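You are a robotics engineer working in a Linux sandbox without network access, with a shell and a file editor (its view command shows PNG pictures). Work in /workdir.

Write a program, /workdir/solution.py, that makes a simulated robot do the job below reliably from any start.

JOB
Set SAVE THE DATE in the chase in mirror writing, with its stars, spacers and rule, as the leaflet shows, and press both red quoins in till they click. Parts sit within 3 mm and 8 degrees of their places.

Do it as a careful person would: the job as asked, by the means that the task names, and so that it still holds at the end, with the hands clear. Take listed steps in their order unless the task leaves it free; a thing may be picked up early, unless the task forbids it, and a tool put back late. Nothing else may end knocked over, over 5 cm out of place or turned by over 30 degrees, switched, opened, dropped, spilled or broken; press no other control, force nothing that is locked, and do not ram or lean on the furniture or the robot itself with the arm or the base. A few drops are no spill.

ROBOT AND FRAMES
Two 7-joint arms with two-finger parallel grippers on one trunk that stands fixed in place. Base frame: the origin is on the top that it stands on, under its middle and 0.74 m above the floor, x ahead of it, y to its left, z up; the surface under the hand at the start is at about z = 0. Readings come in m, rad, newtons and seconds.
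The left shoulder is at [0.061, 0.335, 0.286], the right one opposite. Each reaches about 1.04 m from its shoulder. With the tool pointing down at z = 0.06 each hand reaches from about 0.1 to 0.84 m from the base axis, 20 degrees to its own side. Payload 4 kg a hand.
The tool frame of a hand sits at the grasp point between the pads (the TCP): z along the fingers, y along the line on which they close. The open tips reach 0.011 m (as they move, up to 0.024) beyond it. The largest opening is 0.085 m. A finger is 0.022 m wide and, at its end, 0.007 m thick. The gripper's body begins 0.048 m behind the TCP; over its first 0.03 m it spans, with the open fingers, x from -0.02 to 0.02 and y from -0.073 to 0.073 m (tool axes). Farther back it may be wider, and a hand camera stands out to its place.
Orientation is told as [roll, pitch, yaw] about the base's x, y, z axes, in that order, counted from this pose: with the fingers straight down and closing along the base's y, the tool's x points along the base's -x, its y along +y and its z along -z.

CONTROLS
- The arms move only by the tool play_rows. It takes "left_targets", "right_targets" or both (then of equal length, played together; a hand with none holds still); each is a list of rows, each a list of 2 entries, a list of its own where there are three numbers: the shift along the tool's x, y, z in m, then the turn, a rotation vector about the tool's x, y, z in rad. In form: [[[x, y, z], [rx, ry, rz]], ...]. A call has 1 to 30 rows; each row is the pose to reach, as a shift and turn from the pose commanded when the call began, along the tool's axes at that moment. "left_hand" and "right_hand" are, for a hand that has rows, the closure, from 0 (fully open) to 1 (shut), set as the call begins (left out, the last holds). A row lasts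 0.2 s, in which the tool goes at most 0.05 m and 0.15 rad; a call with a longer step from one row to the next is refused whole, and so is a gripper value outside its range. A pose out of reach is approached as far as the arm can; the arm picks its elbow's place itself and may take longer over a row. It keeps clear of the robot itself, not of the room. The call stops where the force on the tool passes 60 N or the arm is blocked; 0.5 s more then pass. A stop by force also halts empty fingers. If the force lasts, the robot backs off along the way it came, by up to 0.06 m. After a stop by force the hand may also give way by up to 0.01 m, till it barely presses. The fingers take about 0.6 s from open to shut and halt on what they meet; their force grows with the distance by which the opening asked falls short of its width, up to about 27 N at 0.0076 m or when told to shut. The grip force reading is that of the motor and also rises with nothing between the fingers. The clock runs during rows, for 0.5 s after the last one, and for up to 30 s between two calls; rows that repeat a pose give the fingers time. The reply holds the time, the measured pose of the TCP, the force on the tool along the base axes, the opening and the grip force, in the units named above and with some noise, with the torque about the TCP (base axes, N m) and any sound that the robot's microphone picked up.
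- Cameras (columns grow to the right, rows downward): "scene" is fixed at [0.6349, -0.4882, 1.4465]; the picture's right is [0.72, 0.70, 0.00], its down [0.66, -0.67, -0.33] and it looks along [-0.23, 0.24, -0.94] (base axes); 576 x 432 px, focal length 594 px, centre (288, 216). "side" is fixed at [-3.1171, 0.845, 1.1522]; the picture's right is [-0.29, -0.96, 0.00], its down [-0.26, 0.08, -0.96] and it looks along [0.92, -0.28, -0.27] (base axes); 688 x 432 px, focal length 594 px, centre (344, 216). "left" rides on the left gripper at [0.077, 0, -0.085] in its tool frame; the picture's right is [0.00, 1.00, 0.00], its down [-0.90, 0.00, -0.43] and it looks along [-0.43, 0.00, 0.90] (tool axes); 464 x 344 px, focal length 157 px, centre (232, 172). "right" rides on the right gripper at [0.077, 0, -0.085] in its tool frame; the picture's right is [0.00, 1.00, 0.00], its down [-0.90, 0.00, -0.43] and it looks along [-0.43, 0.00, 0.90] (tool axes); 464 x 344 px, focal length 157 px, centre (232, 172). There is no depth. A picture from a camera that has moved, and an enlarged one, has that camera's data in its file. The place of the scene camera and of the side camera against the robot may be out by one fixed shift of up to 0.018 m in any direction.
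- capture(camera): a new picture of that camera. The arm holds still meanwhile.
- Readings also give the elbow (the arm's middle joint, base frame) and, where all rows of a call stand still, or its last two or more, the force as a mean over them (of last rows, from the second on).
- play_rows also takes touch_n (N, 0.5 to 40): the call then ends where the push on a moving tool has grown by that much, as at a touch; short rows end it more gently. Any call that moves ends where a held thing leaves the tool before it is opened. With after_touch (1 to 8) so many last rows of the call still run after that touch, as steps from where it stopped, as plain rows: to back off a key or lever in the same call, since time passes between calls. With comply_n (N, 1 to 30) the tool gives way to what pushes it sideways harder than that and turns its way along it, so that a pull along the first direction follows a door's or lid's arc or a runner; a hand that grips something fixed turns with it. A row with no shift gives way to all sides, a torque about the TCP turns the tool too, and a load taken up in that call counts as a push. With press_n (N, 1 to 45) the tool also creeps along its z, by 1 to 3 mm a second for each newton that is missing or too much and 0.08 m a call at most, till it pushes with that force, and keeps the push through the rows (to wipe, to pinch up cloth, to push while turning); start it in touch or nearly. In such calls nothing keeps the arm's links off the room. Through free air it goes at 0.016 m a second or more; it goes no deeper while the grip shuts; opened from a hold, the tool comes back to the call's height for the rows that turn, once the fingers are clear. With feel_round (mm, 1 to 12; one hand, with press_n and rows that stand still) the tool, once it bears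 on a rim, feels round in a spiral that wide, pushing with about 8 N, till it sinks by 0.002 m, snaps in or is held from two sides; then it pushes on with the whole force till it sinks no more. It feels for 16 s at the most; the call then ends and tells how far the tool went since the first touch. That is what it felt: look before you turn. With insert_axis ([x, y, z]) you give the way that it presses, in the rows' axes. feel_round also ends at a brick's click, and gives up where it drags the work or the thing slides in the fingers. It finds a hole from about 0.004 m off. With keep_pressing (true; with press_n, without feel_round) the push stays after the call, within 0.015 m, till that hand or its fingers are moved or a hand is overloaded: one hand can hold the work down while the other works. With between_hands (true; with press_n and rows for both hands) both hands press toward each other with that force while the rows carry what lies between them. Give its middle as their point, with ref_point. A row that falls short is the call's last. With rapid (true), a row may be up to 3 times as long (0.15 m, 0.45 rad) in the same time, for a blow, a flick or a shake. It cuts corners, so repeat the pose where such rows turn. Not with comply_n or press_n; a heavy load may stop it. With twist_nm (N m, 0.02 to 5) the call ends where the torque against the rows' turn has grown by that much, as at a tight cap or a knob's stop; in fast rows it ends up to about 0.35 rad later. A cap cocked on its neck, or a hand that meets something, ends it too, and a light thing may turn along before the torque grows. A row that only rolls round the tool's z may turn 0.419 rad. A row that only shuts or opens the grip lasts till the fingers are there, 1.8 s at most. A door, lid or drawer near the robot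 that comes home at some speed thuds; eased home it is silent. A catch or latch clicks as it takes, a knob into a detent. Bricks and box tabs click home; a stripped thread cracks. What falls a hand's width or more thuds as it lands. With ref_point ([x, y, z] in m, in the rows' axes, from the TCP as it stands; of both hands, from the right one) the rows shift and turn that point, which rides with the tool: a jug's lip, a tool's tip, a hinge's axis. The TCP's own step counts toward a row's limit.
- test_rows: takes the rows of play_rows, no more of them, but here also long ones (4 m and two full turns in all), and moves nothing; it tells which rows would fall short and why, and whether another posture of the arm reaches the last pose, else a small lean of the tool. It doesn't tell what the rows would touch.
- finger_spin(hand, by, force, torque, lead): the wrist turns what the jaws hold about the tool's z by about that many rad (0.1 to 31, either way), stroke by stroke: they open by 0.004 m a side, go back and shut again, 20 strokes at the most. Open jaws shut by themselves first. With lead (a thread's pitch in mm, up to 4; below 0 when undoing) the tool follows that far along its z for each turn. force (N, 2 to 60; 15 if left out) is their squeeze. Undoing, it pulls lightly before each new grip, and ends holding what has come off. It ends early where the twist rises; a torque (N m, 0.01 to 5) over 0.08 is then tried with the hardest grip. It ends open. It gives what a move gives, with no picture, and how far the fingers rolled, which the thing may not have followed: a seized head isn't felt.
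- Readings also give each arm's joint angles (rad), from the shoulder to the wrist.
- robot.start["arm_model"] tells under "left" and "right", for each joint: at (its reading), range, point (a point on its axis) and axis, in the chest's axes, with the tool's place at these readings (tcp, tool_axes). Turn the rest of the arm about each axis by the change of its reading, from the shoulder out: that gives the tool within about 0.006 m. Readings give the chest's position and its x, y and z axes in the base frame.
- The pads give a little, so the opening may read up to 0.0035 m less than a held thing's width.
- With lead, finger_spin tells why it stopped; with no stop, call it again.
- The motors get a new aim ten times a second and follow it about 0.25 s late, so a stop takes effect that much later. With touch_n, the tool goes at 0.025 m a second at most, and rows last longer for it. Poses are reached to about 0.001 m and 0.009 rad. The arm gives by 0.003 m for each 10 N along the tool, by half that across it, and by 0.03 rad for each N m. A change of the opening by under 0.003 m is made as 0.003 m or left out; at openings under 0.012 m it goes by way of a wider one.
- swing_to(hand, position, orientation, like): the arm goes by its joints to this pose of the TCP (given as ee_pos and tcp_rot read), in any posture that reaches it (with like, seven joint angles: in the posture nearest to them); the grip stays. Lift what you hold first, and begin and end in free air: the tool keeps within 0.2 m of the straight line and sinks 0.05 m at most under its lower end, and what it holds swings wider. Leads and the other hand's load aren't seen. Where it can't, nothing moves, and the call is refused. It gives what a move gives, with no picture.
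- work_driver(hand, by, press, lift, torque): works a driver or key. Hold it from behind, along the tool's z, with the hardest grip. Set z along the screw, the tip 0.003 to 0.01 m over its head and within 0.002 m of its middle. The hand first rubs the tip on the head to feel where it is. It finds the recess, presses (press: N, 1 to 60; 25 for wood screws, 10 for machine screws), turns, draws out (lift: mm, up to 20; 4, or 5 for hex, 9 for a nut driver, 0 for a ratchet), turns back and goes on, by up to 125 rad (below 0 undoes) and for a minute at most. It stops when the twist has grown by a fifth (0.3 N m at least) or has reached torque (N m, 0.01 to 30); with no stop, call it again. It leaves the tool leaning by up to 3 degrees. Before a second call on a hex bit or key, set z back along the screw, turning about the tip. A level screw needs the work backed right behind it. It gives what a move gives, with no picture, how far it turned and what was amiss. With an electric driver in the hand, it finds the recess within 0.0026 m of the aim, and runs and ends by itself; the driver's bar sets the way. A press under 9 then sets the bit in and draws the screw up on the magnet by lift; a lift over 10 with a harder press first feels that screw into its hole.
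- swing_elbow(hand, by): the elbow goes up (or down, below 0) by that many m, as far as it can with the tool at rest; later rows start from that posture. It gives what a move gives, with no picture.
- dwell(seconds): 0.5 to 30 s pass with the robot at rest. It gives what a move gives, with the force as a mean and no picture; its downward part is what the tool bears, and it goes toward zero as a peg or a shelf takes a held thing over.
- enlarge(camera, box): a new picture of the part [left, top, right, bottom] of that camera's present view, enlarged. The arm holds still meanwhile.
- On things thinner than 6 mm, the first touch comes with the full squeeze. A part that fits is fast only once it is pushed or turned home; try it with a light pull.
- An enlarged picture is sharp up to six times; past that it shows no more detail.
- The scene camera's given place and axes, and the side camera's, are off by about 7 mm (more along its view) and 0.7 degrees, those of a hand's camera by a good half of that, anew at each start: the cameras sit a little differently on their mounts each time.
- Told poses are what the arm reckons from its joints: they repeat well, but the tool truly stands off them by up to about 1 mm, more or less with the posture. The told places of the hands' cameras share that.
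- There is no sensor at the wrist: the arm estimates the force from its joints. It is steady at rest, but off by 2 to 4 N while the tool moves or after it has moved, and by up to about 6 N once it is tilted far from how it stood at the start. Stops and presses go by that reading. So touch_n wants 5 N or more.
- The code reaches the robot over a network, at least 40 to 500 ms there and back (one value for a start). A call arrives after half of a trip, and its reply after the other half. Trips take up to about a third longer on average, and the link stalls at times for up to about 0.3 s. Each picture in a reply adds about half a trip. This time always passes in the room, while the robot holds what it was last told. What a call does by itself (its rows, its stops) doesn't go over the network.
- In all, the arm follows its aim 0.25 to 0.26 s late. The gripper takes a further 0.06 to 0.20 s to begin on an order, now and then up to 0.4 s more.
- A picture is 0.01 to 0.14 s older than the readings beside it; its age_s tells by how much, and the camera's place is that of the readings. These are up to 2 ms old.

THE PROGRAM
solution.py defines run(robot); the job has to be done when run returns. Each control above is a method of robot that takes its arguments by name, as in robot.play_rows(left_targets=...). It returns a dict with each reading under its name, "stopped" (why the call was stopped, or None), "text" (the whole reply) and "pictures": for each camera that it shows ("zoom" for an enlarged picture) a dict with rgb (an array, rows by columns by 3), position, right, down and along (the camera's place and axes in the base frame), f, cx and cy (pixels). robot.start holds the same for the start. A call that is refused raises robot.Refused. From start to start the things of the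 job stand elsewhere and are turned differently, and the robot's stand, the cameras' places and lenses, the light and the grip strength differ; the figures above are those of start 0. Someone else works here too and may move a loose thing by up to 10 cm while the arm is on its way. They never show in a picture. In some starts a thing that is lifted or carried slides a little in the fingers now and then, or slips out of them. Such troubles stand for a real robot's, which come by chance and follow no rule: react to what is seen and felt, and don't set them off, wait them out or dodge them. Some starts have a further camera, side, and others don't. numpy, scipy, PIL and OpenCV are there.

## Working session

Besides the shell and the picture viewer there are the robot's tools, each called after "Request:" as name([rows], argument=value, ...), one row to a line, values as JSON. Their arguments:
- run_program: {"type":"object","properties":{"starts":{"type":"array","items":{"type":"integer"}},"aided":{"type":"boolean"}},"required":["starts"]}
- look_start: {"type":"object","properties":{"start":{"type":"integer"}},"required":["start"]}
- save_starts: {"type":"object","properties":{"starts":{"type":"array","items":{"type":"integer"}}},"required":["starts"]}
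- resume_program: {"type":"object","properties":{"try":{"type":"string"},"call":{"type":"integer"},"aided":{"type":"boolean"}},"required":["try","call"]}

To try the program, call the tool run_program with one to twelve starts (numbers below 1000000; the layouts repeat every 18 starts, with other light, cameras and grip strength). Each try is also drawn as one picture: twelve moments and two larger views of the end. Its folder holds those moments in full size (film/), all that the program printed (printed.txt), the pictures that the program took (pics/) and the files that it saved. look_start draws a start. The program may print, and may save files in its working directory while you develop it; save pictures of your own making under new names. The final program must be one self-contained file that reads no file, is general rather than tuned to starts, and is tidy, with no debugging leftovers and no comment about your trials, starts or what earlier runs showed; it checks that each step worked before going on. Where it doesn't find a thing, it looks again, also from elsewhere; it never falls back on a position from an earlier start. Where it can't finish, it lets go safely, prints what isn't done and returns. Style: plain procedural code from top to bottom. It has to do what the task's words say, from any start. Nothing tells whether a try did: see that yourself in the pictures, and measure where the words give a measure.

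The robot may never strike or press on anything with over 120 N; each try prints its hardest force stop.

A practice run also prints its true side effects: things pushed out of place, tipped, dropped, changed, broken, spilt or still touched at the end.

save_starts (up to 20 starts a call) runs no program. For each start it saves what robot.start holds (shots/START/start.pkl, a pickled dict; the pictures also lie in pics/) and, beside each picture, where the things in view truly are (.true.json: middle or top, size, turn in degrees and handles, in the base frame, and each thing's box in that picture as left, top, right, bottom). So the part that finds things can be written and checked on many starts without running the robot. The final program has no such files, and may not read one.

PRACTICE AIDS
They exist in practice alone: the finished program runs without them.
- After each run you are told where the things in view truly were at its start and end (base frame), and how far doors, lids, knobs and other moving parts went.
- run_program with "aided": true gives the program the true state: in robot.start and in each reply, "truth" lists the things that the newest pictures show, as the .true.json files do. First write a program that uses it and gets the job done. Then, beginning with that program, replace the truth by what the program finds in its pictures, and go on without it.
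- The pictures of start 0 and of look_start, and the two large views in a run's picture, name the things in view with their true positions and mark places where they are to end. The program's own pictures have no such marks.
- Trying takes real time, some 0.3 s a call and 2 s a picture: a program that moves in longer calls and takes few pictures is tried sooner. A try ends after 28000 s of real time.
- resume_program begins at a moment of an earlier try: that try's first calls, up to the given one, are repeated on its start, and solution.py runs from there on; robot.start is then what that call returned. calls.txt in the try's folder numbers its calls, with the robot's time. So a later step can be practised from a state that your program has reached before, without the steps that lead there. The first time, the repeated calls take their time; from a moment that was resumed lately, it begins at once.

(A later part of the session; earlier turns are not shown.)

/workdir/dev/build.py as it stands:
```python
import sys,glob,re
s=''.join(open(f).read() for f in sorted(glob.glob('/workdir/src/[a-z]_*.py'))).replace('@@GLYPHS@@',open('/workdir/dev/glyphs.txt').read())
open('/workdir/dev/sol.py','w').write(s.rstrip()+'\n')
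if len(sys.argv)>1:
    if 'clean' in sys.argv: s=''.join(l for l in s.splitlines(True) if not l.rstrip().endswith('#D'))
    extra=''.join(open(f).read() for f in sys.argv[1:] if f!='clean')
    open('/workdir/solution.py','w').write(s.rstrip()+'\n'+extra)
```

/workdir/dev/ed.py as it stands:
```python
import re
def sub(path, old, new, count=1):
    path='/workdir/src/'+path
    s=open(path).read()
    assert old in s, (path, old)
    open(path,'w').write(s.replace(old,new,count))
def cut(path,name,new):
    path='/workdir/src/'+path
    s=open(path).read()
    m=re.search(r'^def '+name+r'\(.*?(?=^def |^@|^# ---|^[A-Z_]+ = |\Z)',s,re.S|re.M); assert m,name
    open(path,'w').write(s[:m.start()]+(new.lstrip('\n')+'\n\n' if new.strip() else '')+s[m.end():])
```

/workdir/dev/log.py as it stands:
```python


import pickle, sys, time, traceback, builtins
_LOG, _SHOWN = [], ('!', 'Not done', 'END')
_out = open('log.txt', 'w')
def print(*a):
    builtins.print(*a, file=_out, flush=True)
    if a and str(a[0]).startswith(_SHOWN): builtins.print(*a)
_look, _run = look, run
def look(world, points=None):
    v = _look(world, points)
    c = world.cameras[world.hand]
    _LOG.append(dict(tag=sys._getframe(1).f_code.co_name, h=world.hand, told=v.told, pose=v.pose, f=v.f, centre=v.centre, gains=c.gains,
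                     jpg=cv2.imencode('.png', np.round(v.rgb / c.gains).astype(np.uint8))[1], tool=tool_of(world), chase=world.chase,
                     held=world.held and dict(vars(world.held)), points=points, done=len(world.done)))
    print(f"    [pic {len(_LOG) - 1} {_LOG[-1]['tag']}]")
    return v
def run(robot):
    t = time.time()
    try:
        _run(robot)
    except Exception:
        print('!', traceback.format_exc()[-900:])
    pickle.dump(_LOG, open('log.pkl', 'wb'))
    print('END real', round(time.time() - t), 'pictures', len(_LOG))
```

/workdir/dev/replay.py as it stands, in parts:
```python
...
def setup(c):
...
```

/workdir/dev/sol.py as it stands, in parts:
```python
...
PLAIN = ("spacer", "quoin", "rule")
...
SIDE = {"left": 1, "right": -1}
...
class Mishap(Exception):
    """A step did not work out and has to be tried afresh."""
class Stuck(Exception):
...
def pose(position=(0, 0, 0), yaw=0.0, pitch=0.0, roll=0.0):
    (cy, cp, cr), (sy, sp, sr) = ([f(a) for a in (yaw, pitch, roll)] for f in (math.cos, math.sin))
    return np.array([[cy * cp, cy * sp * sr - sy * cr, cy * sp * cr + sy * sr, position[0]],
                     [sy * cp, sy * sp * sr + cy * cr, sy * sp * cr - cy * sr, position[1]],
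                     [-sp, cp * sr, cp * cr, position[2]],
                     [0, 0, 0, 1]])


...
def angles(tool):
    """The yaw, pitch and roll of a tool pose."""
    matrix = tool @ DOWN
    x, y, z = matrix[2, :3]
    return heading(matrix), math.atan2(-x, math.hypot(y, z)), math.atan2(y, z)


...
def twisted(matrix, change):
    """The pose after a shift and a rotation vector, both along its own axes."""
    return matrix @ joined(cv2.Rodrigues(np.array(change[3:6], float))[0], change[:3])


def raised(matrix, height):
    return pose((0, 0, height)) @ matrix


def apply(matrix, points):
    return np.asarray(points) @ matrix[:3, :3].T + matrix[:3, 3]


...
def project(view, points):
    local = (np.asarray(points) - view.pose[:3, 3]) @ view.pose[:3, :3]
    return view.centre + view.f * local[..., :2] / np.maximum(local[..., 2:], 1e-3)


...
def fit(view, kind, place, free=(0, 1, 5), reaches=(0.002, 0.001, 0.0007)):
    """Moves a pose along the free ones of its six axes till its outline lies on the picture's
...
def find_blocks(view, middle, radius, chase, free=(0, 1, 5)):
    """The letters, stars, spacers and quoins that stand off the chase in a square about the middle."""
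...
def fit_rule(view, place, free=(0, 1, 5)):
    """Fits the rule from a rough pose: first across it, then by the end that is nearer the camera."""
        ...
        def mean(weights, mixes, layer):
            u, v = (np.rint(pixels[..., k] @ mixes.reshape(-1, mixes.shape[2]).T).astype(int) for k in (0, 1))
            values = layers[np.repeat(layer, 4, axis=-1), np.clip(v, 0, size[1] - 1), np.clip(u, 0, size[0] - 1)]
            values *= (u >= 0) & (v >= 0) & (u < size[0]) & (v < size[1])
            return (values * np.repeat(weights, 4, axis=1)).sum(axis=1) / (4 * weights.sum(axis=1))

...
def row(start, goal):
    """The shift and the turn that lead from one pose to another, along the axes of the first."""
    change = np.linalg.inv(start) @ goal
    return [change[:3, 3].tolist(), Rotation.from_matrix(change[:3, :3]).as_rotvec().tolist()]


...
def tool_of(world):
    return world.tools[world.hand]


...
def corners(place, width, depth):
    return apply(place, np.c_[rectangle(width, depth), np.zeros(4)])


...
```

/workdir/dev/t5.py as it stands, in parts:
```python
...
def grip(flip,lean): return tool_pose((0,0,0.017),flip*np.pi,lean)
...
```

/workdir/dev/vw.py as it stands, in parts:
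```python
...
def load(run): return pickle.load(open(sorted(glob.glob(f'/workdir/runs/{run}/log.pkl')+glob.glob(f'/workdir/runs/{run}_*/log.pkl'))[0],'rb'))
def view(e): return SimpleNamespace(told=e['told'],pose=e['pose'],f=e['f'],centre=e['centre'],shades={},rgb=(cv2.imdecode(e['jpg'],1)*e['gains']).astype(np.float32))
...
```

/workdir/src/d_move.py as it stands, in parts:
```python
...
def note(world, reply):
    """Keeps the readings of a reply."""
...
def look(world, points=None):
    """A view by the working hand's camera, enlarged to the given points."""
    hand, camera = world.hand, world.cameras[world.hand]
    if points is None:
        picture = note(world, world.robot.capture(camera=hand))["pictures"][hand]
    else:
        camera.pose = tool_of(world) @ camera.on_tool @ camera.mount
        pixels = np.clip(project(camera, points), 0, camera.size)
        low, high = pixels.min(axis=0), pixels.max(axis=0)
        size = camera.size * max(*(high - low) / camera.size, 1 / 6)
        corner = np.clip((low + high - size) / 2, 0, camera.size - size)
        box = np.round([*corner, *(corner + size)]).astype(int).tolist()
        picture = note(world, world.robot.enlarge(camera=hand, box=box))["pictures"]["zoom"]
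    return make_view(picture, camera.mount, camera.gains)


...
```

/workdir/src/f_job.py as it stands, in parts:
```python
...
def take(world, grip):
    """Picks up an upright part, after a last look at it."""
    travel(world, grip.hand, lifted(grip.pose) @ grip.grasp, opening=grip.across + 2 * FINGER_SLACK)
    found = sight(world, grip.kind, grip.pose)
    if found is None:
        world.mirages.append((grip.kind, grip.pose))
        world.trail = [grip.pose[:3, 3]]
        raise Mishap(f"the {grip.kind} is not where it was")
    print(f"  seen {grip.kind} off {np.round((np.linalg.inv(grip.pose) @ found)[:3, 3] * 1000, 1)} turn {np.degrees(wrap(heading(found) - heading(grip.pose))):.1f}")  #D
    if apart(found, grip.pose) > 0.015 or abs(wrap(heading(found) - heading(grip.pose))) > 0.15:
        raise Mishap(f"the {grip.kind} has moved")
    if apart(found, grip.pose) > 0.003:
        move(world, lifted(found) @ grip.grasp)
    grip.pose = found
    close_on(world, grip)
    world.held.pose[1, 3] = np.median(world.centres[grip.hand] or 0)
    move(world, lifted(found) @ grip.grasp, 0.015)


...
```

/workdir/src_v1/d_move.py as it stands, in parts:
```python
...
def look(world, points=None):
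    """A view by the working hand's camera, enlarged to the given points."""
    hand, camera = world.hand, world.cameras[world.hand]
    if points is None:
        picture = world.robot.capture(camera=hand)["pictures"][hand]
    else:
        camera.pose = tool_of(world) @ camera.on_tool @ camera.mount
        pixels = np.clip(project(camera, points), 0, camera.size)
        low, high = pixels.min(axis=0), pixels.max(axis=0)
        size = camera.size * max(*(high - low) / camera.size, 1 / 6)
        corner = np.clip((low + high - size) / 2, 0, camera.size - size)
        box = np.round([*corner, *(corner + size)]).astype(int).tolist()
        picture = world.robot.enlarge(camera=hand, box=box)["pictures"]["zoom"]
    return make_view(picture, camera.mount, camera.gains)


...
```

```bash
cd /workdir && ls runs | tail -22; sort /tmp/r0.txt /tmp/r1.txt | wc -l; cat dev/replay.py; sort /tmp/r0.txt /tmp/r1.txt | awk '$2=="rule" || $8>2.0 || $10>0.1 || ($4>0.75)!=($6>0.75)'
```

```text
015_start16
015_start17
015_start9
016_start19
016_start22
016_start24
016_start27
016_start30
016_start35
017_start0
017_start12
017_start13
017_start15
017_start24
017_start9
018_start1
018_start10
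018_start19
018_start22
018_start5
018_start8
019_start1
69
"python3 dev/replay.py regex(kind|name) [part of n]"
import sys,re,glob,pickle,time,os
os.environ['OMP_NUM_THREADS']=os.environ['OPENBLAS_NUM_THREADS']='1'
sys.path.insert(0,'/workdir/dev')
from sol import *
import vw
cv2.setNumThreads(1)
def setup(c):
    e=c['pics'][0]; views=[vw.view(x) for x in c['pics']]
    w=SimpleNamespace(chase=e['chase'],done=forme()[:e['done']],loose=[],floors={TRAY_FLOOR:np.full(MAP_POINTS.shape[:2],-1.0)})
    bs=find_blocks(views[0],c['point'],0.15,w.chase)
    st=lambda b:b.kind==c['kind'] and any(math.dist(b.pose[:2,3],s[:2])<0.005 for s in c['strangers'])
    hunches=[b.pose for b in bs if st(b)]; w.loose=[b for b in bs if not st(b)]
    for v in views[1:]: w.loose+=[b for b in find_blocks(v,c['point'],0.15,w.chase) if math.dist(b.pose[:2,3],c['pos'][:2])>0.025 and not any(math.dist(b.pose[:2,3],s[:2])<0.02 for s in c['strangers'])]
    if c['kind']=='rule' and (r:=find_rule(views[0],c['point'][:2],(0.4,0.4))) is not None: hunches.append(fit_rule(views[0],r)[0])
    return views,w,hunches
if __name__=='__main__':
  fs=sorted(glob.glob('/workdir/dev/cases/*.pkl'))
  if len(sys.argv)>2: fs=fs[int(sys.argv[2])::int(sys.argv[3])]
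  for f in fs:
    c=pickle.load(open(f,'rb'))
    if not (re.fullmatch(sys.argv[1],c['kind']) or re.fullmatch(sys.argv[1],c['name'])): continue
    views,w,hunches=setup(c); t=time.time()
    p,s=find_body(views,c['kind'],c['point'],0.1,scenery(w,-0.0045),hunches)
    d=np.linalg.norm(p[:3,3]-c['pos'])*1000; u=np.linalg.norm(np.abs(p[2,:3])-np.abs(c['up']))+2*(p[2,2]*c['up'][2]<-0.3)
    print(c['name'],c['kind'],f"old {c['score']:.2f} new {s:.2f} d {d:.1f} u {u:.2f}",np.round(p[:3,3],3),np.round(p[2,:3],2),'H'*len(hunches),f'{time.time()-t:.0f}s',flush=True)
018_start10_164 spacer old 0.85 new 0.86 d 21.0 u 0.02 [ 0.237 -0.036  0.013] [-0.03  1.    0.02]  5s
018_start10_184 rule old 0.54 new 0.89 d 6.1 u 0.09 [ 0.333 -0.023  0.029] [ 0. -0.  1.]  6s
018_start10_189 rule old 0.58 new 0.87 d 7.0 u 0.15 [ 0.332 -0.022  0.029] [-0.    0.2   0.98]  6s
018_start10_194 rule old 0.71 new 0.81 d 0.6 u 0.05 [ 0.334 -0.022  0.035] [0.   0.07 1.  ]  6s
018_start10_232 rule old 0.66 new 0.64 d 0.9 u 0.02 [0.268 0.183 0.006] [ 0.01  1.   -0.09]  6s
018_start10_236 rule old 0.62 new 0.59 d 0.9 u 0.01 [0.248 0.258 0.004] [-0.01  0.62 -0.79]  5s
018_start10_288 rule old 0.62 new 0.52 d 60.6 u 2.43 [ 0.245 -0.455  0.014] [0.01 0.8  0.6 ]  6s
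018_start10_339 quoin old 0.74 new 0.79 d 65.7 u 2.02 [0.374 0.06  0.028] [-0.    0.02  1.  ]  6s
018_start10_348 quoin old 0.97 new 0.45 d 21.9 u 0.12 [0.169 0.16  0.034] [ 0.03  0.99 -0.12]  5s
018_start19_122 T old 0.42 new 0.38 d 29.2 u 0.12 [ 0.316 -0.385  0.011] [ 1.    0.04 -0.03]  6s
018_start19_127 T old 0.42 new 0.39 d 7.5 u 0.35 [ 0.257 -0.087  0.046] [-0.37 -0.18  0.91]  6s
018_start19_20 S old 0.78 new 0.75 d 0.4 u 0.01 [ 0.306 -0.192  0.015] [-0.97 -0.25  0.03]  6s
018_start19_270 T old 0.48 new 0.52 d 6.9 u 0.10 [ 0.468 -0.306  0.039] [-0.07 -0.08  0.99]  6s
018_start19_275 T old 0.48 new 0.48 d 18.7 u 0.30 [ 0.377 -0.065  0.042] [0.08 0.27 0.96]  6s
018_start19_422 rule old 0.52 new 0.54 d 5.3 u 0.11 [0.313 0.105 0.006] [ 0. -1.  0.] H 6s
018_start19_427 rule old 0.53 new 0.90 d 3.6 u 0.17 [ 0.328 -0.04   0.029] [-0. -0.  1.]  6s
018_start19_432 rule old 0.62 new 0.83 d 3.0 u 0.29 [ 0.327 -0.04   0.029] [0.   0.01 1.  ]  6s
018_start19_534 rule old 0.65 new 0.66 d 2.3 u 0.01 [0.423 0.33  0.006] [ 0.   -1.    0.04]  6s
018_start19_79 spacer old 0.68 new 0.79 d 68.6 u 0.03 [0.221 0.061 0.019] [-0.03 -0.01  1.  ] H 4s
018_start19_83 spacer old 0.69 new 0.74 d 70.7 u 0.29 [0.221 0.06  0.02 ] [0.02 0.01 1.  ] H 4s
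018_start19_88 spacer old 0.69 new 0.79 d 67.2 u 0.04 [0.221 0.061 0.02 ] [-0.05 -0.    1.  ] H 4s
```

```bash
cd /workdir && python3 - <<'E'
import sys
sys.path.insert(0,'dev')
from ed import *
sub('d_move.py','picture = note(world, world.robot.capture(camera=hand))["pictures"][hand]','picture = world.robot.capture(camera=hand)["pictures"][hand]')
sub('d_move.py','picture = note(world, world.robot.enlarge(camera=hand, box=box))["pictures"]["zoom"]','picture = world.robot.enlarge(camera=hand, box=box)["pictures"]["zoom"]')
E
python3 dev/build.py dev/log.py; cat dev/vw.py; python3 - <<'E'
import sys,pickle
sys.path.insert(0,'/workdir/dev')
from replay import *
c=pickle.load(open('/workdir/dev/cases/018_start10_348.pkl','rb'))
print({k:v for k,v in c.items() if k!='pics'})
views,w,h=setup(c)
print([(b.kind,np.round(b.pose[:3,3],3)) for b in w.loose],h)
ims=[cv2.resize(v.rgb,(464,344)) for v in views]
while len(ims)<6: ims.append(ims[0]*0)
cv2.imwrite('/workdir/v/a.png',np.vstack([np.hstack(ims[:3]),np.hstack(ims[3:6])])[...,::-1].clip(0,255))
E
```

```text
"python3 dev/vw.py run regex ncols scale [out]"
import sys,pickle,re,cv2,glob,numpy as np
from types import SimpleNamespace
def load(run): return pickle.load(open(sorted(glob.glob(f'/workdir/runs/{run}/log.pkl')+glob.glob(f'/workdir/runs/{run}_*/log.pkl'))[0],'rb'))
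def view(e): return SimpleNamespace(told=e['told'],pose=e['pose'],f=e['f'],centre=e['centre'],shades={},rgb=(cv2.imdecode(e['jpg'],1)*e['gains']).astype(np.float32))
def montage(ims,nc,out='v/a.png'):
    h=max(m.shape[0] for m in ims); w=max(m.shape[1] for m in ims)
    W=np.zeros((h*((len(ims)+nc-1)//nc),w*nc,3),np.uint8)
    for i,m in enumerate(ims): W[h*(i//nc):h*(i//nc)+m.shape[0],w*(i%nc):w*(i%nc)+m.shape[1]]=m
    cv2.imwrite(out,W)
if __name__=='__main__':
    L=load(sys.argv[1]); pat=sys.argv[2]; nc=int(sys.argv[3]); sc=float(sys.argv[4]); ims=[]
    for i,e in enumerate(L):
        if re.fullmatch(pat,e['tag']) or re.fullmatch(pat,str(i)):
            m=cv2.resize(np.ascontiguousarray(cv2.imdecode(e['jpg'],1)[...,::-1]),None,fx=sc,fy=sc,interpolation=cv2.INTER_AREA if sc<1 else cv2.INTER_CUBIC)
            cv2.putText(m,f"{i} {e['tag']}",(3,14),0,0.5,(0,255,0),1); ims.append(m)
    montage(ims,nc,*sys.argv[5:])
{'name': '018_start10_348', 'kind': 'quoin', 'point': array([0.169, 0.161, 0.02 ]), 'score': 0.97, 'pos': array([0.171, 0.16 , 0.012]), 'up': array([-0.01, -1.  , -0.01]), 'strangers': []}
[('quoin', array([0.184, 0.16 , 0.021])), ('N', array([0.332, 0.199, 0.025]))] [][ WARN:0@1.115] global loadsave.cpp:1063 imwrite_ Unsupported depth image for selected encoder is fallbacked to CV_8U.
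```

View /workdir/v/a.png

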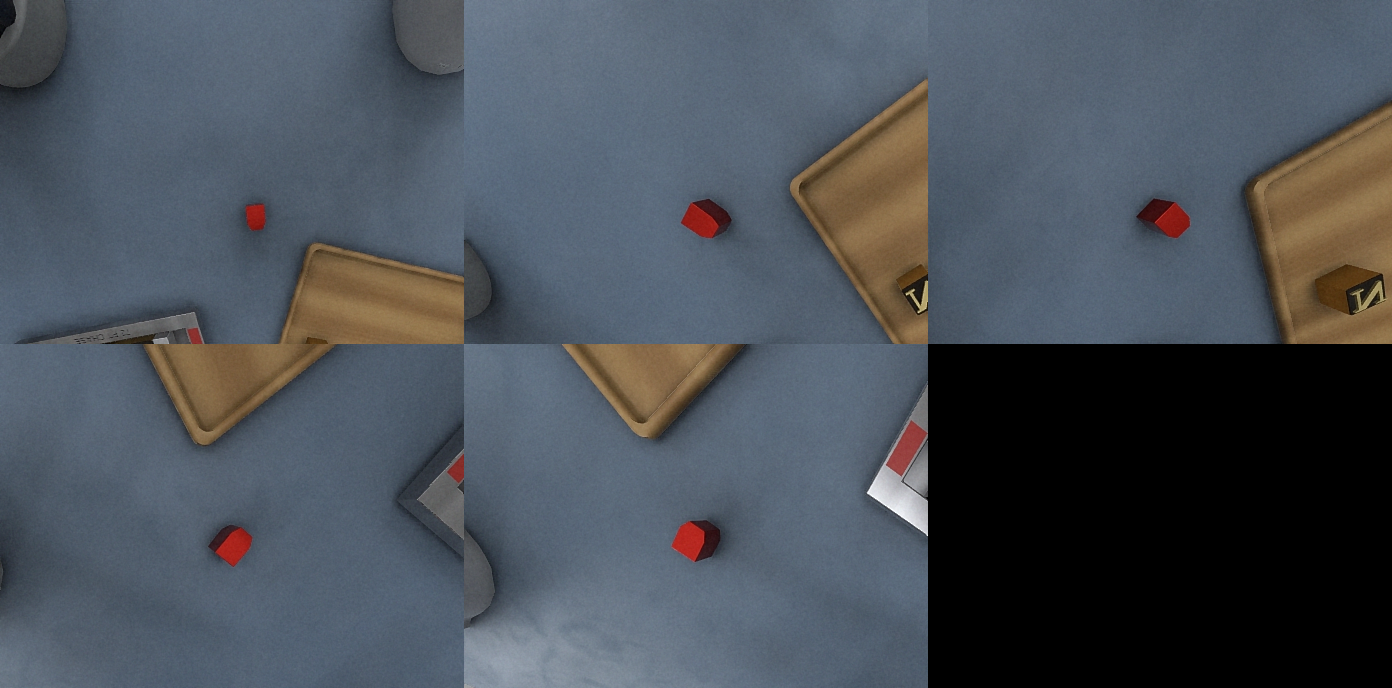

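```bash
cd /workdir && cat > dev/t11.py <<'E'
import sys,pickle,glob,os
os.environ['OMP_NUM_THREADS']='1'
sys.path.insert(0,'/workdir/dev')
from sol import *
import vw
for run in ['017_start0','017_start12','017_start13','017_start15']:
    L=vw.load(run)
    for hand in SIDE:
        E=[e for e in L if e['h']==hand]
        on=[np.linalg.inv(e['tool'])@e['told'] for e in E]
        d=np.array([np.ravel(row(on[0],o)) for o in on])*1000
        print(run,hand,len(E),'std',np.round(d.std(0),2),'ptp',np.round(np.ptp(d,axis=0),1))
        C=[e for e in E if e['tag']=='calibrate'][:6]
        for mode in ('told','tool'):
            views,spots,sights=[],[],[]
            for e in C:
                v=vw.view(e)
                if mode=='tool': v.told=e['tool']@on[0]
                v.pose=v.told
                views.append(v)
                tray=np.mean(e['points'],axis=0)
                for block in find_blocks(v,tray,0.16,e['chase'],free=(0,1,2,5)):
                    middle=block.pose[:3,3]
                    known=[k for k,spot in enumerate(spots) if math.dist(spot,middle)<0.028]
                    sights.append((v,known[0] if known else len(spots),project(v,middle)))
                    spots+=[] if known else [middle]
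            def misses(u):
                m=twisted(np.eye(4),u[:6])
                for v in views: v.pose=v.told@m
                points=np.c_[u[6:].reshape(-1,2),np.array(spots)[:,2]]
                er=[(project(v,points[k])-p)*v.pose[2,3]/v.f for v,k,p in sights]
                return np.r_[np.ravel(er),0.03*u[:6]]
            r=least_squares(misses,np.r_[np.zeros(6),np.array(spots)[:,:2].ravel()],loss='cauchy',f_scale=0.0005,x_scale=0.001)
            print('   ',mode,np.round(r.x[:6]*1000,1),'median',round(np.median(np.abs(r.fun))*1000,3),'p90',round(np.percentile(np.abs(r.fun),90)*1000,3))
E
python3 dev/t11.py
```

```text
017_start0 left 34 std [0.37 0.45 0.24 0.77 0.9  0.84] ptp [1.3 1.6 0.9 3.1 3.2 4.2]
    told [ 0.1 -1.7 -0.5 -2.4  4.  -1.5] median 0.096 p90 0.305
    tool [ 1.  -1.5 -0.5 -1.2  3.7 -0. ] median 0.12 p90 0.375
017_start0 right 71 std [0.39 0.29 0.18 0.82 0.84 0.92] ptp [2.  1.5 1.  3.4 4.8 5. ]
    told [-1.5 -2.4  1.1  4.8  3.5 -4.8] median 0.095 p90 0.254
    tool [-1.5 -1.8  2.1  7.1  3.9 -5. ] median 0.101 p90 0.261
017_start12 left 64 std [0.31 0.38 0.32 0.89 0.92 1.31] ptp [1.8 1.7 1.4 3.7 4.9 9.6]
    told [-0.9  4.4 -2.5 -1.6  0.3 -4.1] median 0.097 p90 0.184
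    tool [-0.7  4.8 -2.5  2.1 -1.5 -4.8] median 0.112 p90 0.303
017_start12 right 35 std [0.32 0.34 0.33 0.85 0.92 0.77] ptp [1.6 1.5 1.4 4.  3.6 3. ]
    told [ -0.9   3.3   6.6 -11.8  -7.4  -8.7] median 0.131 p90 0.281
    tool [-0.4  3.4  6.7 -9.7 -7.1 -9.8] median 0.133 p90 0.355
017_start13 left 50 std [0.58 0.35 0.29 0.85 0.8  0.6 ] ptp [2.3 1.4 1.2 3.9 3.1 2.6]
    told [ 1.7  0.2  0.9 11.2 -0.8 -5.7] median 0.066 p90 0.177
    tool [ 0.6  0.4  0.7 14.9  0.8 -4.9] median 0.115 p90 0.306
017_start13 right 56 std [0.36 0.29 0.23 0.82 0.89 0.79] ptp [1.9 1.3 1.2 4.7 4.3 3.2]
    told [ 1.7 -0.9  1.6 -6.4  0.  -4.2] median 0.07 p90 0.251
    tool [ 2.4 -0.6  2.  -5.4 -0.5 -3.4] median 0.141 p90 0.371
017_start15 left 54 std [0.34 0.38 0.31 0.65 0.88 1.39] ptp [1.5 1.6 1.3 2.7 5.9 7.9]
    told [-3.4  3.5  6.2  1.1  2.9 -5.6] median 0.105 p90 0.223
    tool [-3.1  4.2  5.9  3.2  4.8 -4.9] median 0.068 p90 0.152
017_start15 right 50 std [0.4  0.37 0.17 0.96 0.79 0.89] ptp [1.6 1.5 0.7 4.  3.2 4.1]
    told [ 0.5  1.5  1.2  0.4  2.  -6.3] median 0.097 p90 0.228
    tool [ 0.4  1.8  1.3 -0.8  1.8 -2.5] median 0.094 p90 0.348
```

```bash
cd /workdir && cat > dev/t12.py <<'E'
import sys,pickle,glob,os
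sys.path.insert(0,'/workdir/dev')
from sol import *
import vw
np.set_printoptions(linewidth=200,suppress=True)
for run in ['017_start0','017_start13']:
    L=vw.load(run)
    for hand in SIDE:
        E=[e for e in L if e['h']==hand]
        # told_cam = tool@on + base offset
        A=np.vstack([np.c_[e['tool'][:3,:3],np.eye(3)] for e in E]); b=np.concatenate([e['told'][:3,3]-e['tool'][:3,3] for e in E])
        x=np.linalg.lstsq(A,b,rcond=None)[0]; r=(b-A@x).reshape(-1,3)*1000
        x0=np.linalg.lstsq(A[:,:3],b,rcond=None)[0]; r0=(b-A[:,:3]@x0).reshape(-1,3)*1000
        print(run,hand,np.round(x*1000,2),'res',np.round(r.std(0),2),'without',np.round(r0.std(0),2))
        if hand=='right' and run=='017_start0':
            for e,rr in list(zip(E,r0))[:50]: print(e['tag'],np.round(e['tool'][:3,3],3),round(angles(e['tool'])[0],2),np.round(rr,2))
E
python3 dev/t12.py
```

```text
017_start0 left [ 76.84   0.05 -92.53   0.61  -0.1   -7.83] res [0.24 0.2  0.14] without [0.27 0.31 0.14]
017_start0 right [ 76.8    0.04 -85.6    0.06   0.55  -1.1 ] res [0.19 0.22 0.18] without [0.32 0.25 0.18]
raise_hands [ 0.35 -0.25  0.48] -1.57 [0.17 0.41 0.1 ]
calibrate [ 0.445 -0.419  0.19 ] -1.76 [0.13 0.13 0.19]
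calibrate [ 0.447 -0.443  0.1  ] -2.57 [-0.17  0.16  0.03]
calibrate [ 0.421 -0.305  0.171] 3.02 [-0.32  0.22 -0.04]
calibrate [ 0.404 -0.444  0.169] 3.01 [-0.43  0.34  0.08]
calibrate [ 0.462 -0.316  0.099] 2.32 [-0.33  0.42  0.45]
calibrate [ 0.454 -0.34   0.191] 1.52 [-0.15  0.89 -0.04]
sight [ 0.432 -0.346  0.083] -1.0 [0.55 0.47 0.23]
fitted [ 0.268 -0.237  0.082] -2.3 [-0.04  0.23 -0.01]
locate_held [ 0.268 -0.237  0.082] -2.3 [ 0.06  0.23 -0.01]
check [ 0.261 -0.238  0.087] -2.3 [-0.06 -0.03  0.05]
sight [0.087 0.082 0.082] -0.65 [1.05 0.52 0.26]
look_from [0.128 0.033 0.21 ] -0.84 [ 0.63  0.25 -0.06]
look_from [0.202 0.11  0.119] -0.84 [0.41 0.67 0.34]
look_from [ 0.135 -0.049  0.121] -0.84 [ 0.29  0.28 -0.  ]
look_from [-0.018  0.126  0.12 ] -2.44 [-0.29  0.16 -0.06]
look_from [ 0.112 -0.031  0.121] -2.44 [-0.21  0.35  0.34]
sight [0.131 0.128 0.081] -0.88 [0.41 0.51 0.41]
fitted [ 0.274 -0.224  0.082] -2.3 [-0.21  0.13 -0.12]
locate_held [ 0.274 -0.224  0.082] -2.3 [-0.31  0.33 -0.12]
check [ 0.27  -0.228  0.09 ] -2.3 [-0.14  0.29  0.09]
sight [0.167 0.    0.082] -0.89 [ 0.29 -0.05  0.2 ]
fitted [ 0.305 -0.192  0.083] -2.3 [ 0.02  0.73 -0.31]
locate_held [ 0.305 -0.192  0.083] -2.3 [ 0.02  0.83 -0.41]
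check [ 0.299 -0.195  0.086] -2.31 [0.09 0.16 0.01]
sight [ 0.352 -0.341  0.082] 2.3 [-0.46  0.57 -0.33]
fitted [ 0.317 -0.176  0.082] -2.31 [ 0.07 -0.06  0.15]
locate_held [ 0.317 -0.176  0.082] -2.31 [-0.03 -0.06  0.25]
check [ 0.314 -0.18   0.087] -2.29 [-0.04 -0.01 -0.09]
sight [ 0.465 -0.399  0.081] -1.1 [0.56 0.11 0.04]
fitted [ 0.327 -0.164  0.082] -2.31 [ 0.06  0.02 -0.  ]
locate_held [ 0.327 -0.164  0.082] -2.31 [-0.04  0.12 -0.2 ]
check [ 0.325 -0.168  0.086] -2.31 [-0.08  0.43  0.2 ]
sight [ 0.498 -0.448  0.082] -0.98 [ 0.27  0.49 -0.36]
fitted [ 0.34  -0.149  0.082] -2.3 [-0.01  0.13 -0.06]
locate_held [ 0.34  -0.149  0.082] -2.3 [ 0.09  0.03 -0.06]
check [ 0.339 -0.152  0.086] -2.31 [-0.15 -0.1   0.33]
sight [ 0.519 -0.363  0.081] -1.01 [ 0.44  0.47 -0.13]
fitted [ 0.357 -0.131  0.083] -2.31 [-0.24  0.26  0.04]
locate_held [ 0.357 -0.131  0.083] -2.31 [-0.34  0.26  0.04]
check [ 0.354 -0.134  0.088] -2.3 [-0.49  0.02  0.01]
sight [ 0.402 -0.301  0.083] -0.88 [ 0.41  0.34 -0.15]
fitted [ 0.214 -0.17   0.082] -2.3 [ 0.08  0.1  -0.06]
locate_held [ 0.214 -0.17   0.082] -2.3 [ 0.08  0.1  -0.16]
check [ 0.21  -0.171  0.087] -2.31 [0.14 0.5  0.03]
sight [ 0.458 -0.265  0.082] -1.13 [0.41 0.24 0.15]
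fitted [ 0.224 -0.154  0.085] -2.31 [ 0.18  0.29 -0.07]
locate_held [ 0.224 -0.154  0.085] -2.31 [ 0.28  0.29 -0.07]
check [ 0.222 -0.155  0.086] -2.31 [ 0.01  0.08 -0.21]
sight [0.092 0.082 0.082] -0.53 [0.48 0.5  0.29]
017_start13 left [ 76.83   0.05 -83.51  -0.52   0.62   1.19] res [0.24 0.27 0.24] without [0.3  0.46 0.24]
017_start13 right [ 76.82   0.12 -85.2   -0.52  -0.36  -0.69] res [0.22 0.25 0.25] without [0.27 0.34 0.25]
```

```bash
cd /workdir && python3 - <<'E'
import sys
sys.path.insert(0,'dev')
from ed import *
sub('f_job.py','''    world.held.pose[1, 3] = np.median(world.centres[grip.hand] or 0)
''','')
cut('f_job.py','locate_held','''
def centred(view, place, centres):
    """The pose of a held part, moved across the view to where the jaws have had the last letters."""
    if not centres:
        return place
    aside = np.median(centres[-3:]) - apply(np.linalg.inv(view.pose), place[:3, 3])[0]
    return pose(aside * view.pose[:3, 0]) @ place


def locate_held(world):
    """Measures how the part sits in the fingers, where it may have sunk and tilted."""
    held, centres = world.held, world.centres[world.hand]
    expected = tool_of(world) @ held.pose
    size = (0.15, 0.02) if held.kind == "rule" else (0.04, 0.04)
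    view = look(world, corners(raised(expected, -0.003), *size))
    expected = centred(view, expected, centres)
    if held.kind == "rule":
        found, support = fit_rule(view, expected)
    else:
        starts = [raised(expected, -sunk) @ pose((0, aside, 0)) for sunk in np.arange(-0.0015, 0.007, 0.0015)
                  for aside in ((0,) if centres else (-0.001, 0, 0.001))]
        found, support = max((fit(view, held.kind, start, (1, 2, 5), (0.001, 0.0007)) for start in starts),
                             key=lambda result: result[1])
    if held.kind not in PLAIN:
        tilted, more = fit(view, held.kind, found, (0, 1, 2, 4, 5))
        print(f"  tilted {np.round(np.array(row(expected, tilted)) * 1000, 1).tolist()} support {more:.2f}")  #D
        if more > support + 0.08 and (support < 0.4 or abs(row(found, tilted)[1][1]) > 0.06):
            found, support = tilted, more
        if support < 0.4:
            raise Mishap(f"the {held.kind} is not seen in the fingers")
        centres.append(apply(np.linalg.inv(view.pose), found[:3, 3])[0])
    print(f"  held {np.round(np.array(row(expected, found)) * 1000, 1).tolist()} support {support:.2f} in view x {(np.linalg.inv(view.pose) @ found)[0, 3] * 1000:.2f}")  #D
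    held.pose = np.linalg.inv(tool_of(world)) @ centred(view, found if support >= 0.4 else expected, centres)
''')
E
python3 dev/build.py dev/log.py; ls shots | tr '\n' ' '; cat dev/t10.py; cat dev/plans.py; python3 -c "
import json;d=json.load(open('shots/0/pics/000_scene.true.json')) if 0 else None
"; ls shots/0 shots/0/pics
```

```text
0 1 10 11 12 13 14 15 16 17 18 19 2 20 21 22 23 24 25 26 27 28 29 3 30 31 32 33 34 35 4 5 6 7 8 9 import sys; sys.path.insert(0,'dev')
import sol
from sol import *
from vw import *
for run,ids in (('014_start9',range(9,15)),('014_start9',range(3,9)),('014_start0',range(9,15))):
    L=load(run); it=iter(ids); h=L[ids[0]]['h']
    sol.travel=lambda *a,**k:None
    def lk(*a):
        v=view(L[next(it)]); v.pose=v.told; return v
    sol.look=lk
    w=SimpleNamespace(cameras={h:SimpleNamespace()},tools={h:L[ids[0]]['tool']},chase=L[ids[0]]['chase'],loose=[],done=[],mirages=[],lost=None)
    t={'014_start9':{'right':(0.282,-0.322,0),'left':(0.387,0.251,0)},'014_start0':{'right':(0.45,-0.37,0)}}[run][h]
    print(calibrate(w,h,np.array(t)), " ".join(f"{p.kind}({p.pose[0, 3]:.3f},{p.pose[1, 3]:.3f},{np.degrees(heading(p.pose)):.0f})" for p in w.loose))
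import sys; sys.path.insert(0,'dev')
from geo import *
ims=[]
for s in range(18):
    d=pickle.load(open(f'shots/{s}/start.pkl','rb'))
    acc=np.zeros((260,450,3)); best=np.full((260,450),1e9)
    for h in ('left','right'):
        c=cam(d['pictures'][h]); im,G,uv=plan(c,[0.36,0.03,0.01],-np.pi/2,0.003,450,260)
        ok=(uv[...,0]>1)&(uv[...,0]<462)&(uv[...,1]>1)&(uv[...,1]<342)&(((G-c['p'])@c['R'][:,2])>0)
        dark=(uv[...,1]>195)&(im.max(-1)<75)
        cost=np.linalg.norm(G-c['p'],axis=-1)+cv2.dilate(dark.astype(np.uint8),np.ones((5,5)))*5; cost[~ok]=1e9
        m=cost<best; acc[m]=im[m]; best[m]=cost[m]
    im=acc.astype(np.uint8)[...,::-1].copy()
    for y in (.33,-.33): cv2.circle(im,(int(225-(y-.03)/.003),int(130-(.06-.36)/.003)),15,(0,0,255))
    cv2.putText(im,str(s),(3,18),0,0.6,(0,255,0),2); ims.append(im)
ims+= [ims[0]*0]*2
cv2.imwrite('v/a.png',np.vstack([np.hstack(ims[i*4:i*4+4]) for i in range(5)]))
shots/0:
pics
start.pkl

shots/0/pics:
000_left.json
000_left.png
000_left.true.json
000_right.json
000_right.png
000_right.true.json
000_scene.json
000_scene.png
000_scene.true.json
000_side.json
000_side.png
000_side.true.json
```

Request:
run_program(starts=[36,37,38,39,40,41])

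```text
start 36: the program ran to its end; ended at 778 s after 468 calls; force stops 0; side effects: none; picture: runs/020_start36/film.png
truly, at the start (base frame, m): type chase middle [0.281, -0.154, 0.009], turned -132.0 degrees; letter s block middle [0.435, -0.353, 0.017], turned -58.0 degrees; letter a block middle [0.087, 0.081, 0.017], turned -38.0 degrees; letter v block middle [0.222, 0.133, 0.017], turned -48.0 degrees; letter e block middle [0.181, 0.174, 0.017], turned -44.0 degrees; spacer block middle [0.348, -0.34, 0.015], turned -48.0 degrees; letter t block middle [0.466, -0.402, 0.017], turned -63.0 degrees; letter h block middle [0.498, -0.451, 0.017], turned -57.0 degrees; letter e block middle [0.522, -0.366, 0.017], turned -58.0 degrees; spacer block middle [0.175, 0.087, 0.015], turned -46.0 degrees; star block middle [0.093, 0.169, 0.017], turned -40.0 degrees; letter d block middle [0.459, -0.269, 0.017], turned -66.0 degrees; letter a block middle [0.134, 0.128, 0.017], turned -51.0 degrees; letter t block middle [0.442, -0.486, 0.017], turned -51.0 degrees; star block middle [0.404, -0.304, 0.017], turned -49.0 degrees; double rule middle [0.413, -0.01, 0.012], turned -23.0 degrees
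truly, at the end (base frame, m): type chase middle [0.281, -0.154, 0.009], turned -132.0 degrees; letter s block middle [0.258, -0.243, 0.02], turned -132.0 degrees; letter a block middle [0.271, -0.229, 0.02], turned -132.0 degrees; letter v block middle [0.286, -0.212, 0.02], turned -132.0 degrees; letter e block middle [0.266, -0.109, 0.02], turned -132.0 degrees; spacer block middle [0.293, -0.079, 0.018], turned 48.0 degrees; letter t block middle [0.325, -0.169, 0.02], turned -132.0 degrees; letter h block middle [0.34, -0.152, 0.02], turned -132.0 degrees; letter e block middle [0.354, -0.136, 0.02], turned -132.0 degrees; spacer block middle [0.195, -0.187, 0.018], turned 48.0 degrees; star block middle [0.28, -0.093, 0.02], turned -132.0 degrees; letter d block middle [0.223, -0.156, 0.02], turned -132.0 degrees; letter a block middle [0.238, -0.14, 0.02], turned -132.0 degrees; letter t block middle [0.252, -0.123, 0.02], turned -132.0 degrees; letter e block middle [0.3, -0.196, 0.02], turned -132.0 degrees; star block middle [0.208, -0.173, 0.02], turned -132.0 degrees
! mishap at 363.3: the fingers did not close on the star
! inspect star at [ 0.407 -0.361] views 5 score 1.07 pos [ 0.407 -0.361  0.025] up [0.   0.01 1.  ] strangers [[0.407, -0.361, 0.026]]
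! mishap at 449.2: the A is not seen in its place
! inspect A at [ 0.238 -0.139] views 5 score 1.02 pos [ 0.239 -0.138  0.029] up [0.02 0.01 1.  ] strangers []
! A: left cost 3.65 pick [ 0.02 -0.01] twist -1.1 clock 462.5 relay steps 0 to [ 0.18 -0.1   0.  ] lean -0.00 twist 1.1
! inspect A at [ 0.18  -0.101] views 5 score 1.23 pos [ 0.18  -0.101  0.021] up [-0.02  0.    1.  ] strangers [[0.18, -0.101, 0.021]]
! 729.3 heard: snap
! 766.0 heard: snap
END real 869 pictures 127

start 37: the program ran to its end; ended at 631 s after 380 calls; force stops 0; side effects: none; picture: runs/020_start37/film.png
truly, at the start (base frame, m): type chase middle [0.327, -0.04, 0.009], turned -169.0 degrees; letter s block middle [0.404, -0.248, 0.017], turned -90.0 degrees; letter a block middle [0.26, 0.252, 0.017], turned -68.0 degrees; letter v block middle [0.402, 0.229, 0.017], turned -78.0 degrees; letter e block middle [0.387, 0.285, 0.017], turned -74.0 degrees; spacer block middle [0.337, -0.191, 0.015], turned -80.0 degrees; letter t block middle [0.404, -0.306, 0.017], turned -95.0 degrees; letter h block middle [0.405, -0.364, 0.017], turned -89.0 degrees; letter e block middle [0.47, -0.305, 0.017], turned -90.0 degrees; spacer block middle [0.338, 0.213, 0.015], turned -76.0 degrees; star block middle [0.309, 0.325, 0.017], turned -71.0 degrees; letter d block middle [0.469, -0.189, 0.017], turned -98.0 degrees; letter a block middle [0.323, 0.269, 0.017], turned -81.0 degrees; letter t block middle [0.339, -0.365, 0.017], turned -83.0 degrees; letter e block middle [0.289, 0.14, 0.017], turned -82.0 degrees; star block middle [0.403, -0.19, 0.017], turned -81.0 degrees
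truly, at the end (base frame, m): type chase middle [0.327, -0.04, 0.009], turned -169.0 degrees; letter s block middle [0.254, -0.096, 0.02], turned -169.0 degrees; letter a block middle [0.301, -0.002, 0.02], turned -170.0 degrees; letter v block middle [0.295, -0.088, 0.02], turned -169.0 degrees; letter e block middle [0.342, 0.006, 0.02], turned -170.0 degrees; spacer block middle [0.239, -0.013, 0.018], turned -169.0 degrees; letter t block middle [0.322, 0.002, 0.02], turned -170.0 degrees; letter h block middle [0.374, -0.073, 0.02], turned -169.0 degrees; letter e block middle [0.395, -0.069, 0.02], turned -169.0 degrees; spacer block middle [0.382, 0.013, 0.018], turned 10.0 degrees; star block middle [0.363, 0.009, 0.02], turned -170.0 degrees; letter d block middle [0.279, -0.006, 0.02], turned -170.0 degrees; letter a block middle [0.273, -0.093, 0.02], turned -169.0 degrees; letter t block middle [0.352, -0.077, 0.02], turned -169.0 degrees; letter e block middle [0.316, -0.084, 0.02], turned -169.0 degrees; star block middle [0.258, -0.01, 0.02], turned -170.0 degrees
! mishap at 212.1: the T is not where it was
! inspect T at [ 0.433 -0.227] views 5 score 1.16 pos [ 0.432 -0.227  0.025] up [-0.01  0.02  1.  ] strangers [[0.433, -0.227, 0.026]]
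! 548.0 heard: snap
! mishap at 569.9: the quoin has slipped out of the fingers
! inspect quoin at [ 0.341 -0.306] views 5 score 0.83 pos [ 0.341 -0.306  0.025] up [-0.02  0.02  1.  ] strangers [[0.341, -0.306, 0.026]]
! 616.6 heard: snap
END real 708 pictures 105

start 38: the program ran to its end; ended at 682 s after 391 calls; force stops 0; side effects: none; picture: runs/020_start38/film.png
truly, at the start (base frame, m): type chase middle [0.274, 0.022, 0.009], turned -173.0 degrees; letter s block middle [0.316, -0.221, 0.017], turned -72.0 degrees; letter a block middle [0.239, 0.39, 0.017], turned -107.0 degrees; letter v block middle [0.335, 0.282, 0.017], turned -117.0 degrees; letter e block middle [0.359, 0.335, 0.017], turned -114.0 degrees; spacer block middle [0.234, -0.188, 0.015], turned -62.0 degrees; letter t block middle [0.334, -0.276, 0.017], turned -77.0 degrees; letter h block middle [0.353, -0.331, 0.017], turned -71.0 degrees; letter e block middle [0.397, -0.255, 0.017], turned -72.0 degrees; spacer block middle [0.275, 0.309, 0.015], turned -116.0 degrees; star block middle [0.323, 0.415, 0.017], turned -110.0 degrees; letter d block middle [0.36, -0.145, 0.017], turned -80.0 degrees; letter a block middle [0.299, 0.362, 0.017], turned -120.0 degrees; letter t block middle [0.29, -0.352, 0.017], turned -65.0 degrees; letter e block middle [0.19, 0.284, 0.017], turned -121.0 degrees; star block middle [0.297, -0.166, 0.017], turned -63.0 degrees
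truly, at the end (base frame, m): type chase middle [0.274, 0.022, 0.009], turned -173.0 degrees; letter s block middle [0.198, -0.029, 0.02], turned -173.0 degrees; letter a block middle [0.25, 0.061, 0.02], turned -173.0 degrees; letter v block middle [0.24, -0.024, 0.02], turned -173.0 degrees; letter e block middle [0.261, -0.022, 0.02], turned -173.0 degrees; spacer block middle [0.279, -0.02, 0.018], turned 7.0 degrees; letter t block middle [0.297, -0.017, 0.02], turned -173.0 degrees; letter h block middle [0.319, -0.014, 0.02], turned -173.0 degrees; letter e block middle [0.341, -0.011, 0.02], turned -173.0 degrees; spacer block middle [0.187, 0.054, 0.018], turned 7.0 degrees; star block middle [0.313, 0.069, 0.02], turned -173.0 degrees; letter d block middle [0.228, 0.059, 0.02], turned -173.0 degrees; letter a block middle [0.217, -0.028, 0.02], turned -173.0 degrees; letter t block middle [0.271, 0.064, 0.02], turned -173.0 degrees; letter e block middle [0.292, 0.067, 0.02], turned -173.0 degrees; star block middle [0.206, 0.056, 0.02], turned -173.0 degrees
! mishap at 80.1: the S is not where it was
! inspect S at [ 0.269 -0.198] views 5 score 1.16 pos [ 0.27  -0.198  0.026] up [ 0.   -0.02  1.  ] strangers [[0.269, -0.198, 0.026]]
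! S: right cost 0.41 pick [-0.  0.] twist -0.4 clock 94.2 relay steps 0 to [ 0.24 -0.1   0.  ] lean -0.00 twist 1.5
! inspect S at [ 0.238 -0.099] views 5 score 1.15 pos [ 0.238 -0.099  0.021] up [ 0.   -0.01  1.  ] strangers [[0.238, -0.099, 0.021]]
! 627.6 heard: snap
! 667.9 heard: snap
END real 785 pictures 104

start 39: the program ran to its end; ended at 600 s after 354 calls; force stops 0; side effects: none; picture: runs/020_start39/film.png
truly, at the start (base frame, m): type chase middle [0.303, 0.065, 0.009], turned -90.0 degrees; letter s block middle [0.349, -0.208, 0.017], turned -89.0 degrees; letter a block middle [0.207, 0.382, 0.017], turned -66.0 degrees; letter v block middle [0.35, 0.364, 0.017], turned -76.0 degrees; letter e block middle [0.334, 0.42, 0.017], turned -73.0 degrees; spacer block middle [0.281, -0.152, 0.015], turned -80.0 degrees; letter t block middle [0.35, -0.266, 0.017], turned -95.0 degrees; letter h block middle [0.352, -0.324, 0.017], turned -88.0 degrees; letter e block middle [0.416, -0.264, 0.017], turned -89.0 degrees; spacer block middle [0.287, 0.345, 0.015], turned -75.0 degrees; star block middle [0.254, 0.457, 0.017], turned -69.0 degrees; letter d block middle [0.413, -0.148, 0.017], turned -97.0 degrees; letter a block middle [0.271, 0.401, 0.017], turned -79.0 degrees; letter t block middle [0.286, -0.326, 0.017], turned -82.0 degrees; letter e block middle [0.24, 0.271, 0.017], turned -80.0 degrees; star block middle [0.347, -0.15, 0.017], turned -80.0 degrees
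truly, at the end (base frame, m): type chase middle [0.303, 0.065, 0.009], turned -90.0 degrees; letter s block middle [0.345, -0.017, 0.02], turned -90.0 degrees; letter a block middle [0.261, 0.047, 0.02], turned -90.0 degrees; letter v block middle [0.345, 0.025, 0.02], turned -90.0 degrees; letter e block middle [0.345, 0.047, 0.02], turned -90.0 degrees; spacer block middle [0.345, 0.065, 0.018], turned -90.0 degrees; letter t block middle [0.345, 0.083, 0.02], turned -90.0 degrees; letter h block middle [0.345, 0.105, 0.02], turned -90.0 degrees; letter e block middle [0.345, 0.127, 0.02], turned -90.0 degrees; spacer block middle [0.261, -0.017, 0.018], turned -90.0 degrees; star block middle [0.261, 0.11, 0.02], turned -90.0 degrees; letter d block middle [0.261, 0.025, 0.02], turned -90.0 degrees; letter a block middle [0.345, 0.002, 0.02], turned -90.0 degrees; letter t block middle [0.261, 0.068, 0.02], turned -90.0 degrees; letter e block middle [0.261, 0.089, 0.02], turned -90.0 degrees; star block middle [0.261, 0.003, 0.02], turned -90.0 degrees
! 545.8 heard: snap
! 585.5 heard: snap
END real 659 pictures 93

start 40: the program ran to its end; ended at 685 s after 369 calls; force stops 0; side effects: none; picture: runs/020_start40/film.png
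truly, at the start (base frame, m): type chase middle [0.311, -0.033, 0.009], turned -55.0 degrees; letter s block middle [0.301, -0.291, 0.017], turned -81.0 degrees; letter a block middle [0.313, 0.316, 0.017], turned -95.0 degrees; letter v block middle [0.429, 0.23, 0.017], turned -105.0 degrees; letter e block middle [0.441, 0.287, 0.017], turned -102.0 degrees; spacer block middle [0.226, -0.244, 0.015], turned -72.0 degrees; letter t block middle [0.31, -0.348, 0.017], turned -87.0 degrees; letter h block middle [0.319, -0.405, 0.017], turned -80.0 degrees; letter e block middle [0.375, -0.337, 0.017], turned -82.0 degrees; spacer block middle [0.364, 0.244, 0.015], turned -104.0 degrees; star block middle [0.39, 0.358, 0.017], turned -98.0 degrees; letter d block middle [0.356, -0.223, 0.017], turned -89.0 degrees; letter a block middle [0.377, 0.301, 0.017], turned -108.0 degrees; letter t block middle [0.254, -0.416, 0.017], turned -74.0 degrees; letter e block middle [0.287, 0.202, 0.017], turned -109.0 degrees; star block middle [0.291, -0.234, 0.017], turned -72.0 degrees
truly, at the end (base frame, m): type chase middle [0.311, -0.033, 0.009], turned -55.0 degrees; letter s block middle [0.392, -0.076, 0.02], turned -55.0 degrees; letter a block middle [0.381, -0.06, 0.02], turned -55.0 degrees; letter v block middle [0.368, -0.041, 0.02], turned -55.0 degrees; letter e block middle [0.263, -0.038, 0.02], turned -55.0 degrees; spacer block middle [0.24, -0.005, 0.018], turned -54.0 degrees; letter t block middle [0.335, 0.006, 0.02], turned -55.0 degrees; letter h block middle [0.322, 0.024, 0.02], turned -55.0 degrees; letter e block middle [0.309, 0.042, 0.02], turned -55.0 degrees; spacer block middle [0.345, -0.009, 0.018], turned -55.0 degrees; star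 block middle [0.313, -0.108, 0.02], turned -55.0 degrees; letter d block middle [0.3, -0.09, 0.02], turned -55.0 degrees; letter a block middle [0.288, -0.072, 0.02], turned -55.0 degrees; letter t block middle [0.275, -0.055, 0.02], turned -55.0 degrees; letter e block middle [0.356, -0.024, 0.02], turned -55.0 degrees; star block middle [0.251, -0.021, 0.02], turned -55.0 degrees
! mishap at 218.3: the T is not where it was
! inspect T at [ 0.357 -0.227] views 5 score 0.57 pos [ 0.298 -0.232  0.038] up [0.   0.37 0.93] strangers []
! 638.4 heard: snap
! 670.9 heard: snap
END real 733 pictures 98

start 41: the program ran to its end; ended at 662 s after 400 calls; force stops 0; side effects: none; picture: runs/020_start41/film.png
truly, at the start (base frame, m): type chase middle [0.269, 0.174, 0.009], turned -169.0 degrees; letter s block middle [0.243, -0.087, 0.017], turned -101.0 degrees; letter a block middle [0.31, 0.466, 0.017], turned -78.0 degrees; letter v block middle [0.446, 0.418, 0.017], turned -88.0 degrees; letter e block middle [0.442, 0.476, 0.017], turned -85.0 degrees; spacer block middle [0.188, -0.018, 0.015], turned -91.0 degrees; letter t block middle [0.233, -0.144, 0.017], turned -106.0 degrees; letter h block middle [0.222, -0.201, 0.017], turned -100.0 degrees; letter e block middle [0.297, -0.156, 0.017], turned -101.0 degrees; spacer block middle [0.381, 0.413, 0.015], turned -87.0 degrees; star block middle [0.372, 0.529, 0.017], turned -81.0 degrees; letter d block middle [0.318, -0.042, 0.017], turned -109.0 degrees; letter a block middle [0.376, 0.471, 0.017], turned -91.0 degrees; letter t block middle [0.157, -0.189, 0.017], turned -94.0 degrees; letter e block middle [0.319, 0.35, 0.017], turned -92.0 degrees; star block middle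 [0.253, -0.03, 0.017], turned -92.0 degrees
truly, at the end (base frame, m): type chase middle [0.269, 0.174, 0.009], turned -169.0 degrees; letter s block middle [0.197, 0.118, 0.02], turned -169.0 degrees; letter a block middle [0.243, 0.212, 0.02], turned -169.0 degrees; letter v block middle [0.239, 0.125, 0.02], turned -169.0 degrees; letter e block middle [0.284, 0.22, 0.02], turned -169.0 degrees; spacer block middle [0.181, 0.2, 0.018], turned 11.0 degrees; letter t block middle [0.295, 0.137, 0.02], turned -169.0 degrees; letter h block middle [0.317, 0.141, 0.02], turned -169.0 degrees; letter e block middle [0.339, 0.145, 0.02], turned -169.0 degrees; spacer block middle [0.324, 0.228, 0.018], turned -169.0 degrees; star block middle [0.305, 0.224, 0.02], turned -169.0 degrees; letter d block middle [0.222, 0.208, 0.02], turned -169.0 degrees; letter a block middle [0.216, 0.121, 0.02], turned -169.0 degrees; letter t block middle [0.265, 0.216, 0.02], turned -169.0 degrees; letter e block middle [0.26, 0.129, 0.02], turned -169.0 degrees; star block middle [0.2, 0.204, 0.02], turned -169.0 degrees
! mishap at 275.6: the spacer has slipped out of the fingers
! inspect spacer at [0.185 0.202] views 5 score 0.95 pos [0.186 0.172 0.039] up [ 0.   -0.02  1.  ] strangers []
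! spacer: right cost 1.96 pick [0.   0.02] twist -0.9 clock 289.1 relay steps 0 to [ 0.2   -0.06   0.005] lean -0.00 twist -0.8
! inspect spacer at [ 0.2   -0.059] views 5 score 0.87 pos [ 0.2   -0.059  0.025] up [0.04 0.02 1.  ] strangers [[0.2, -0.059, 0.026]]
! mishap at 505.5: the star is not where it was
! inspect star at [0.372 0.527] views 5 score 0.41 pos [0.315 0.523 0.039] up [ 0.04 -0.28  0.96] strangers []
! 614.4 heard: snap
! 647.1 heard: snap
END real 766 pictures 110
```

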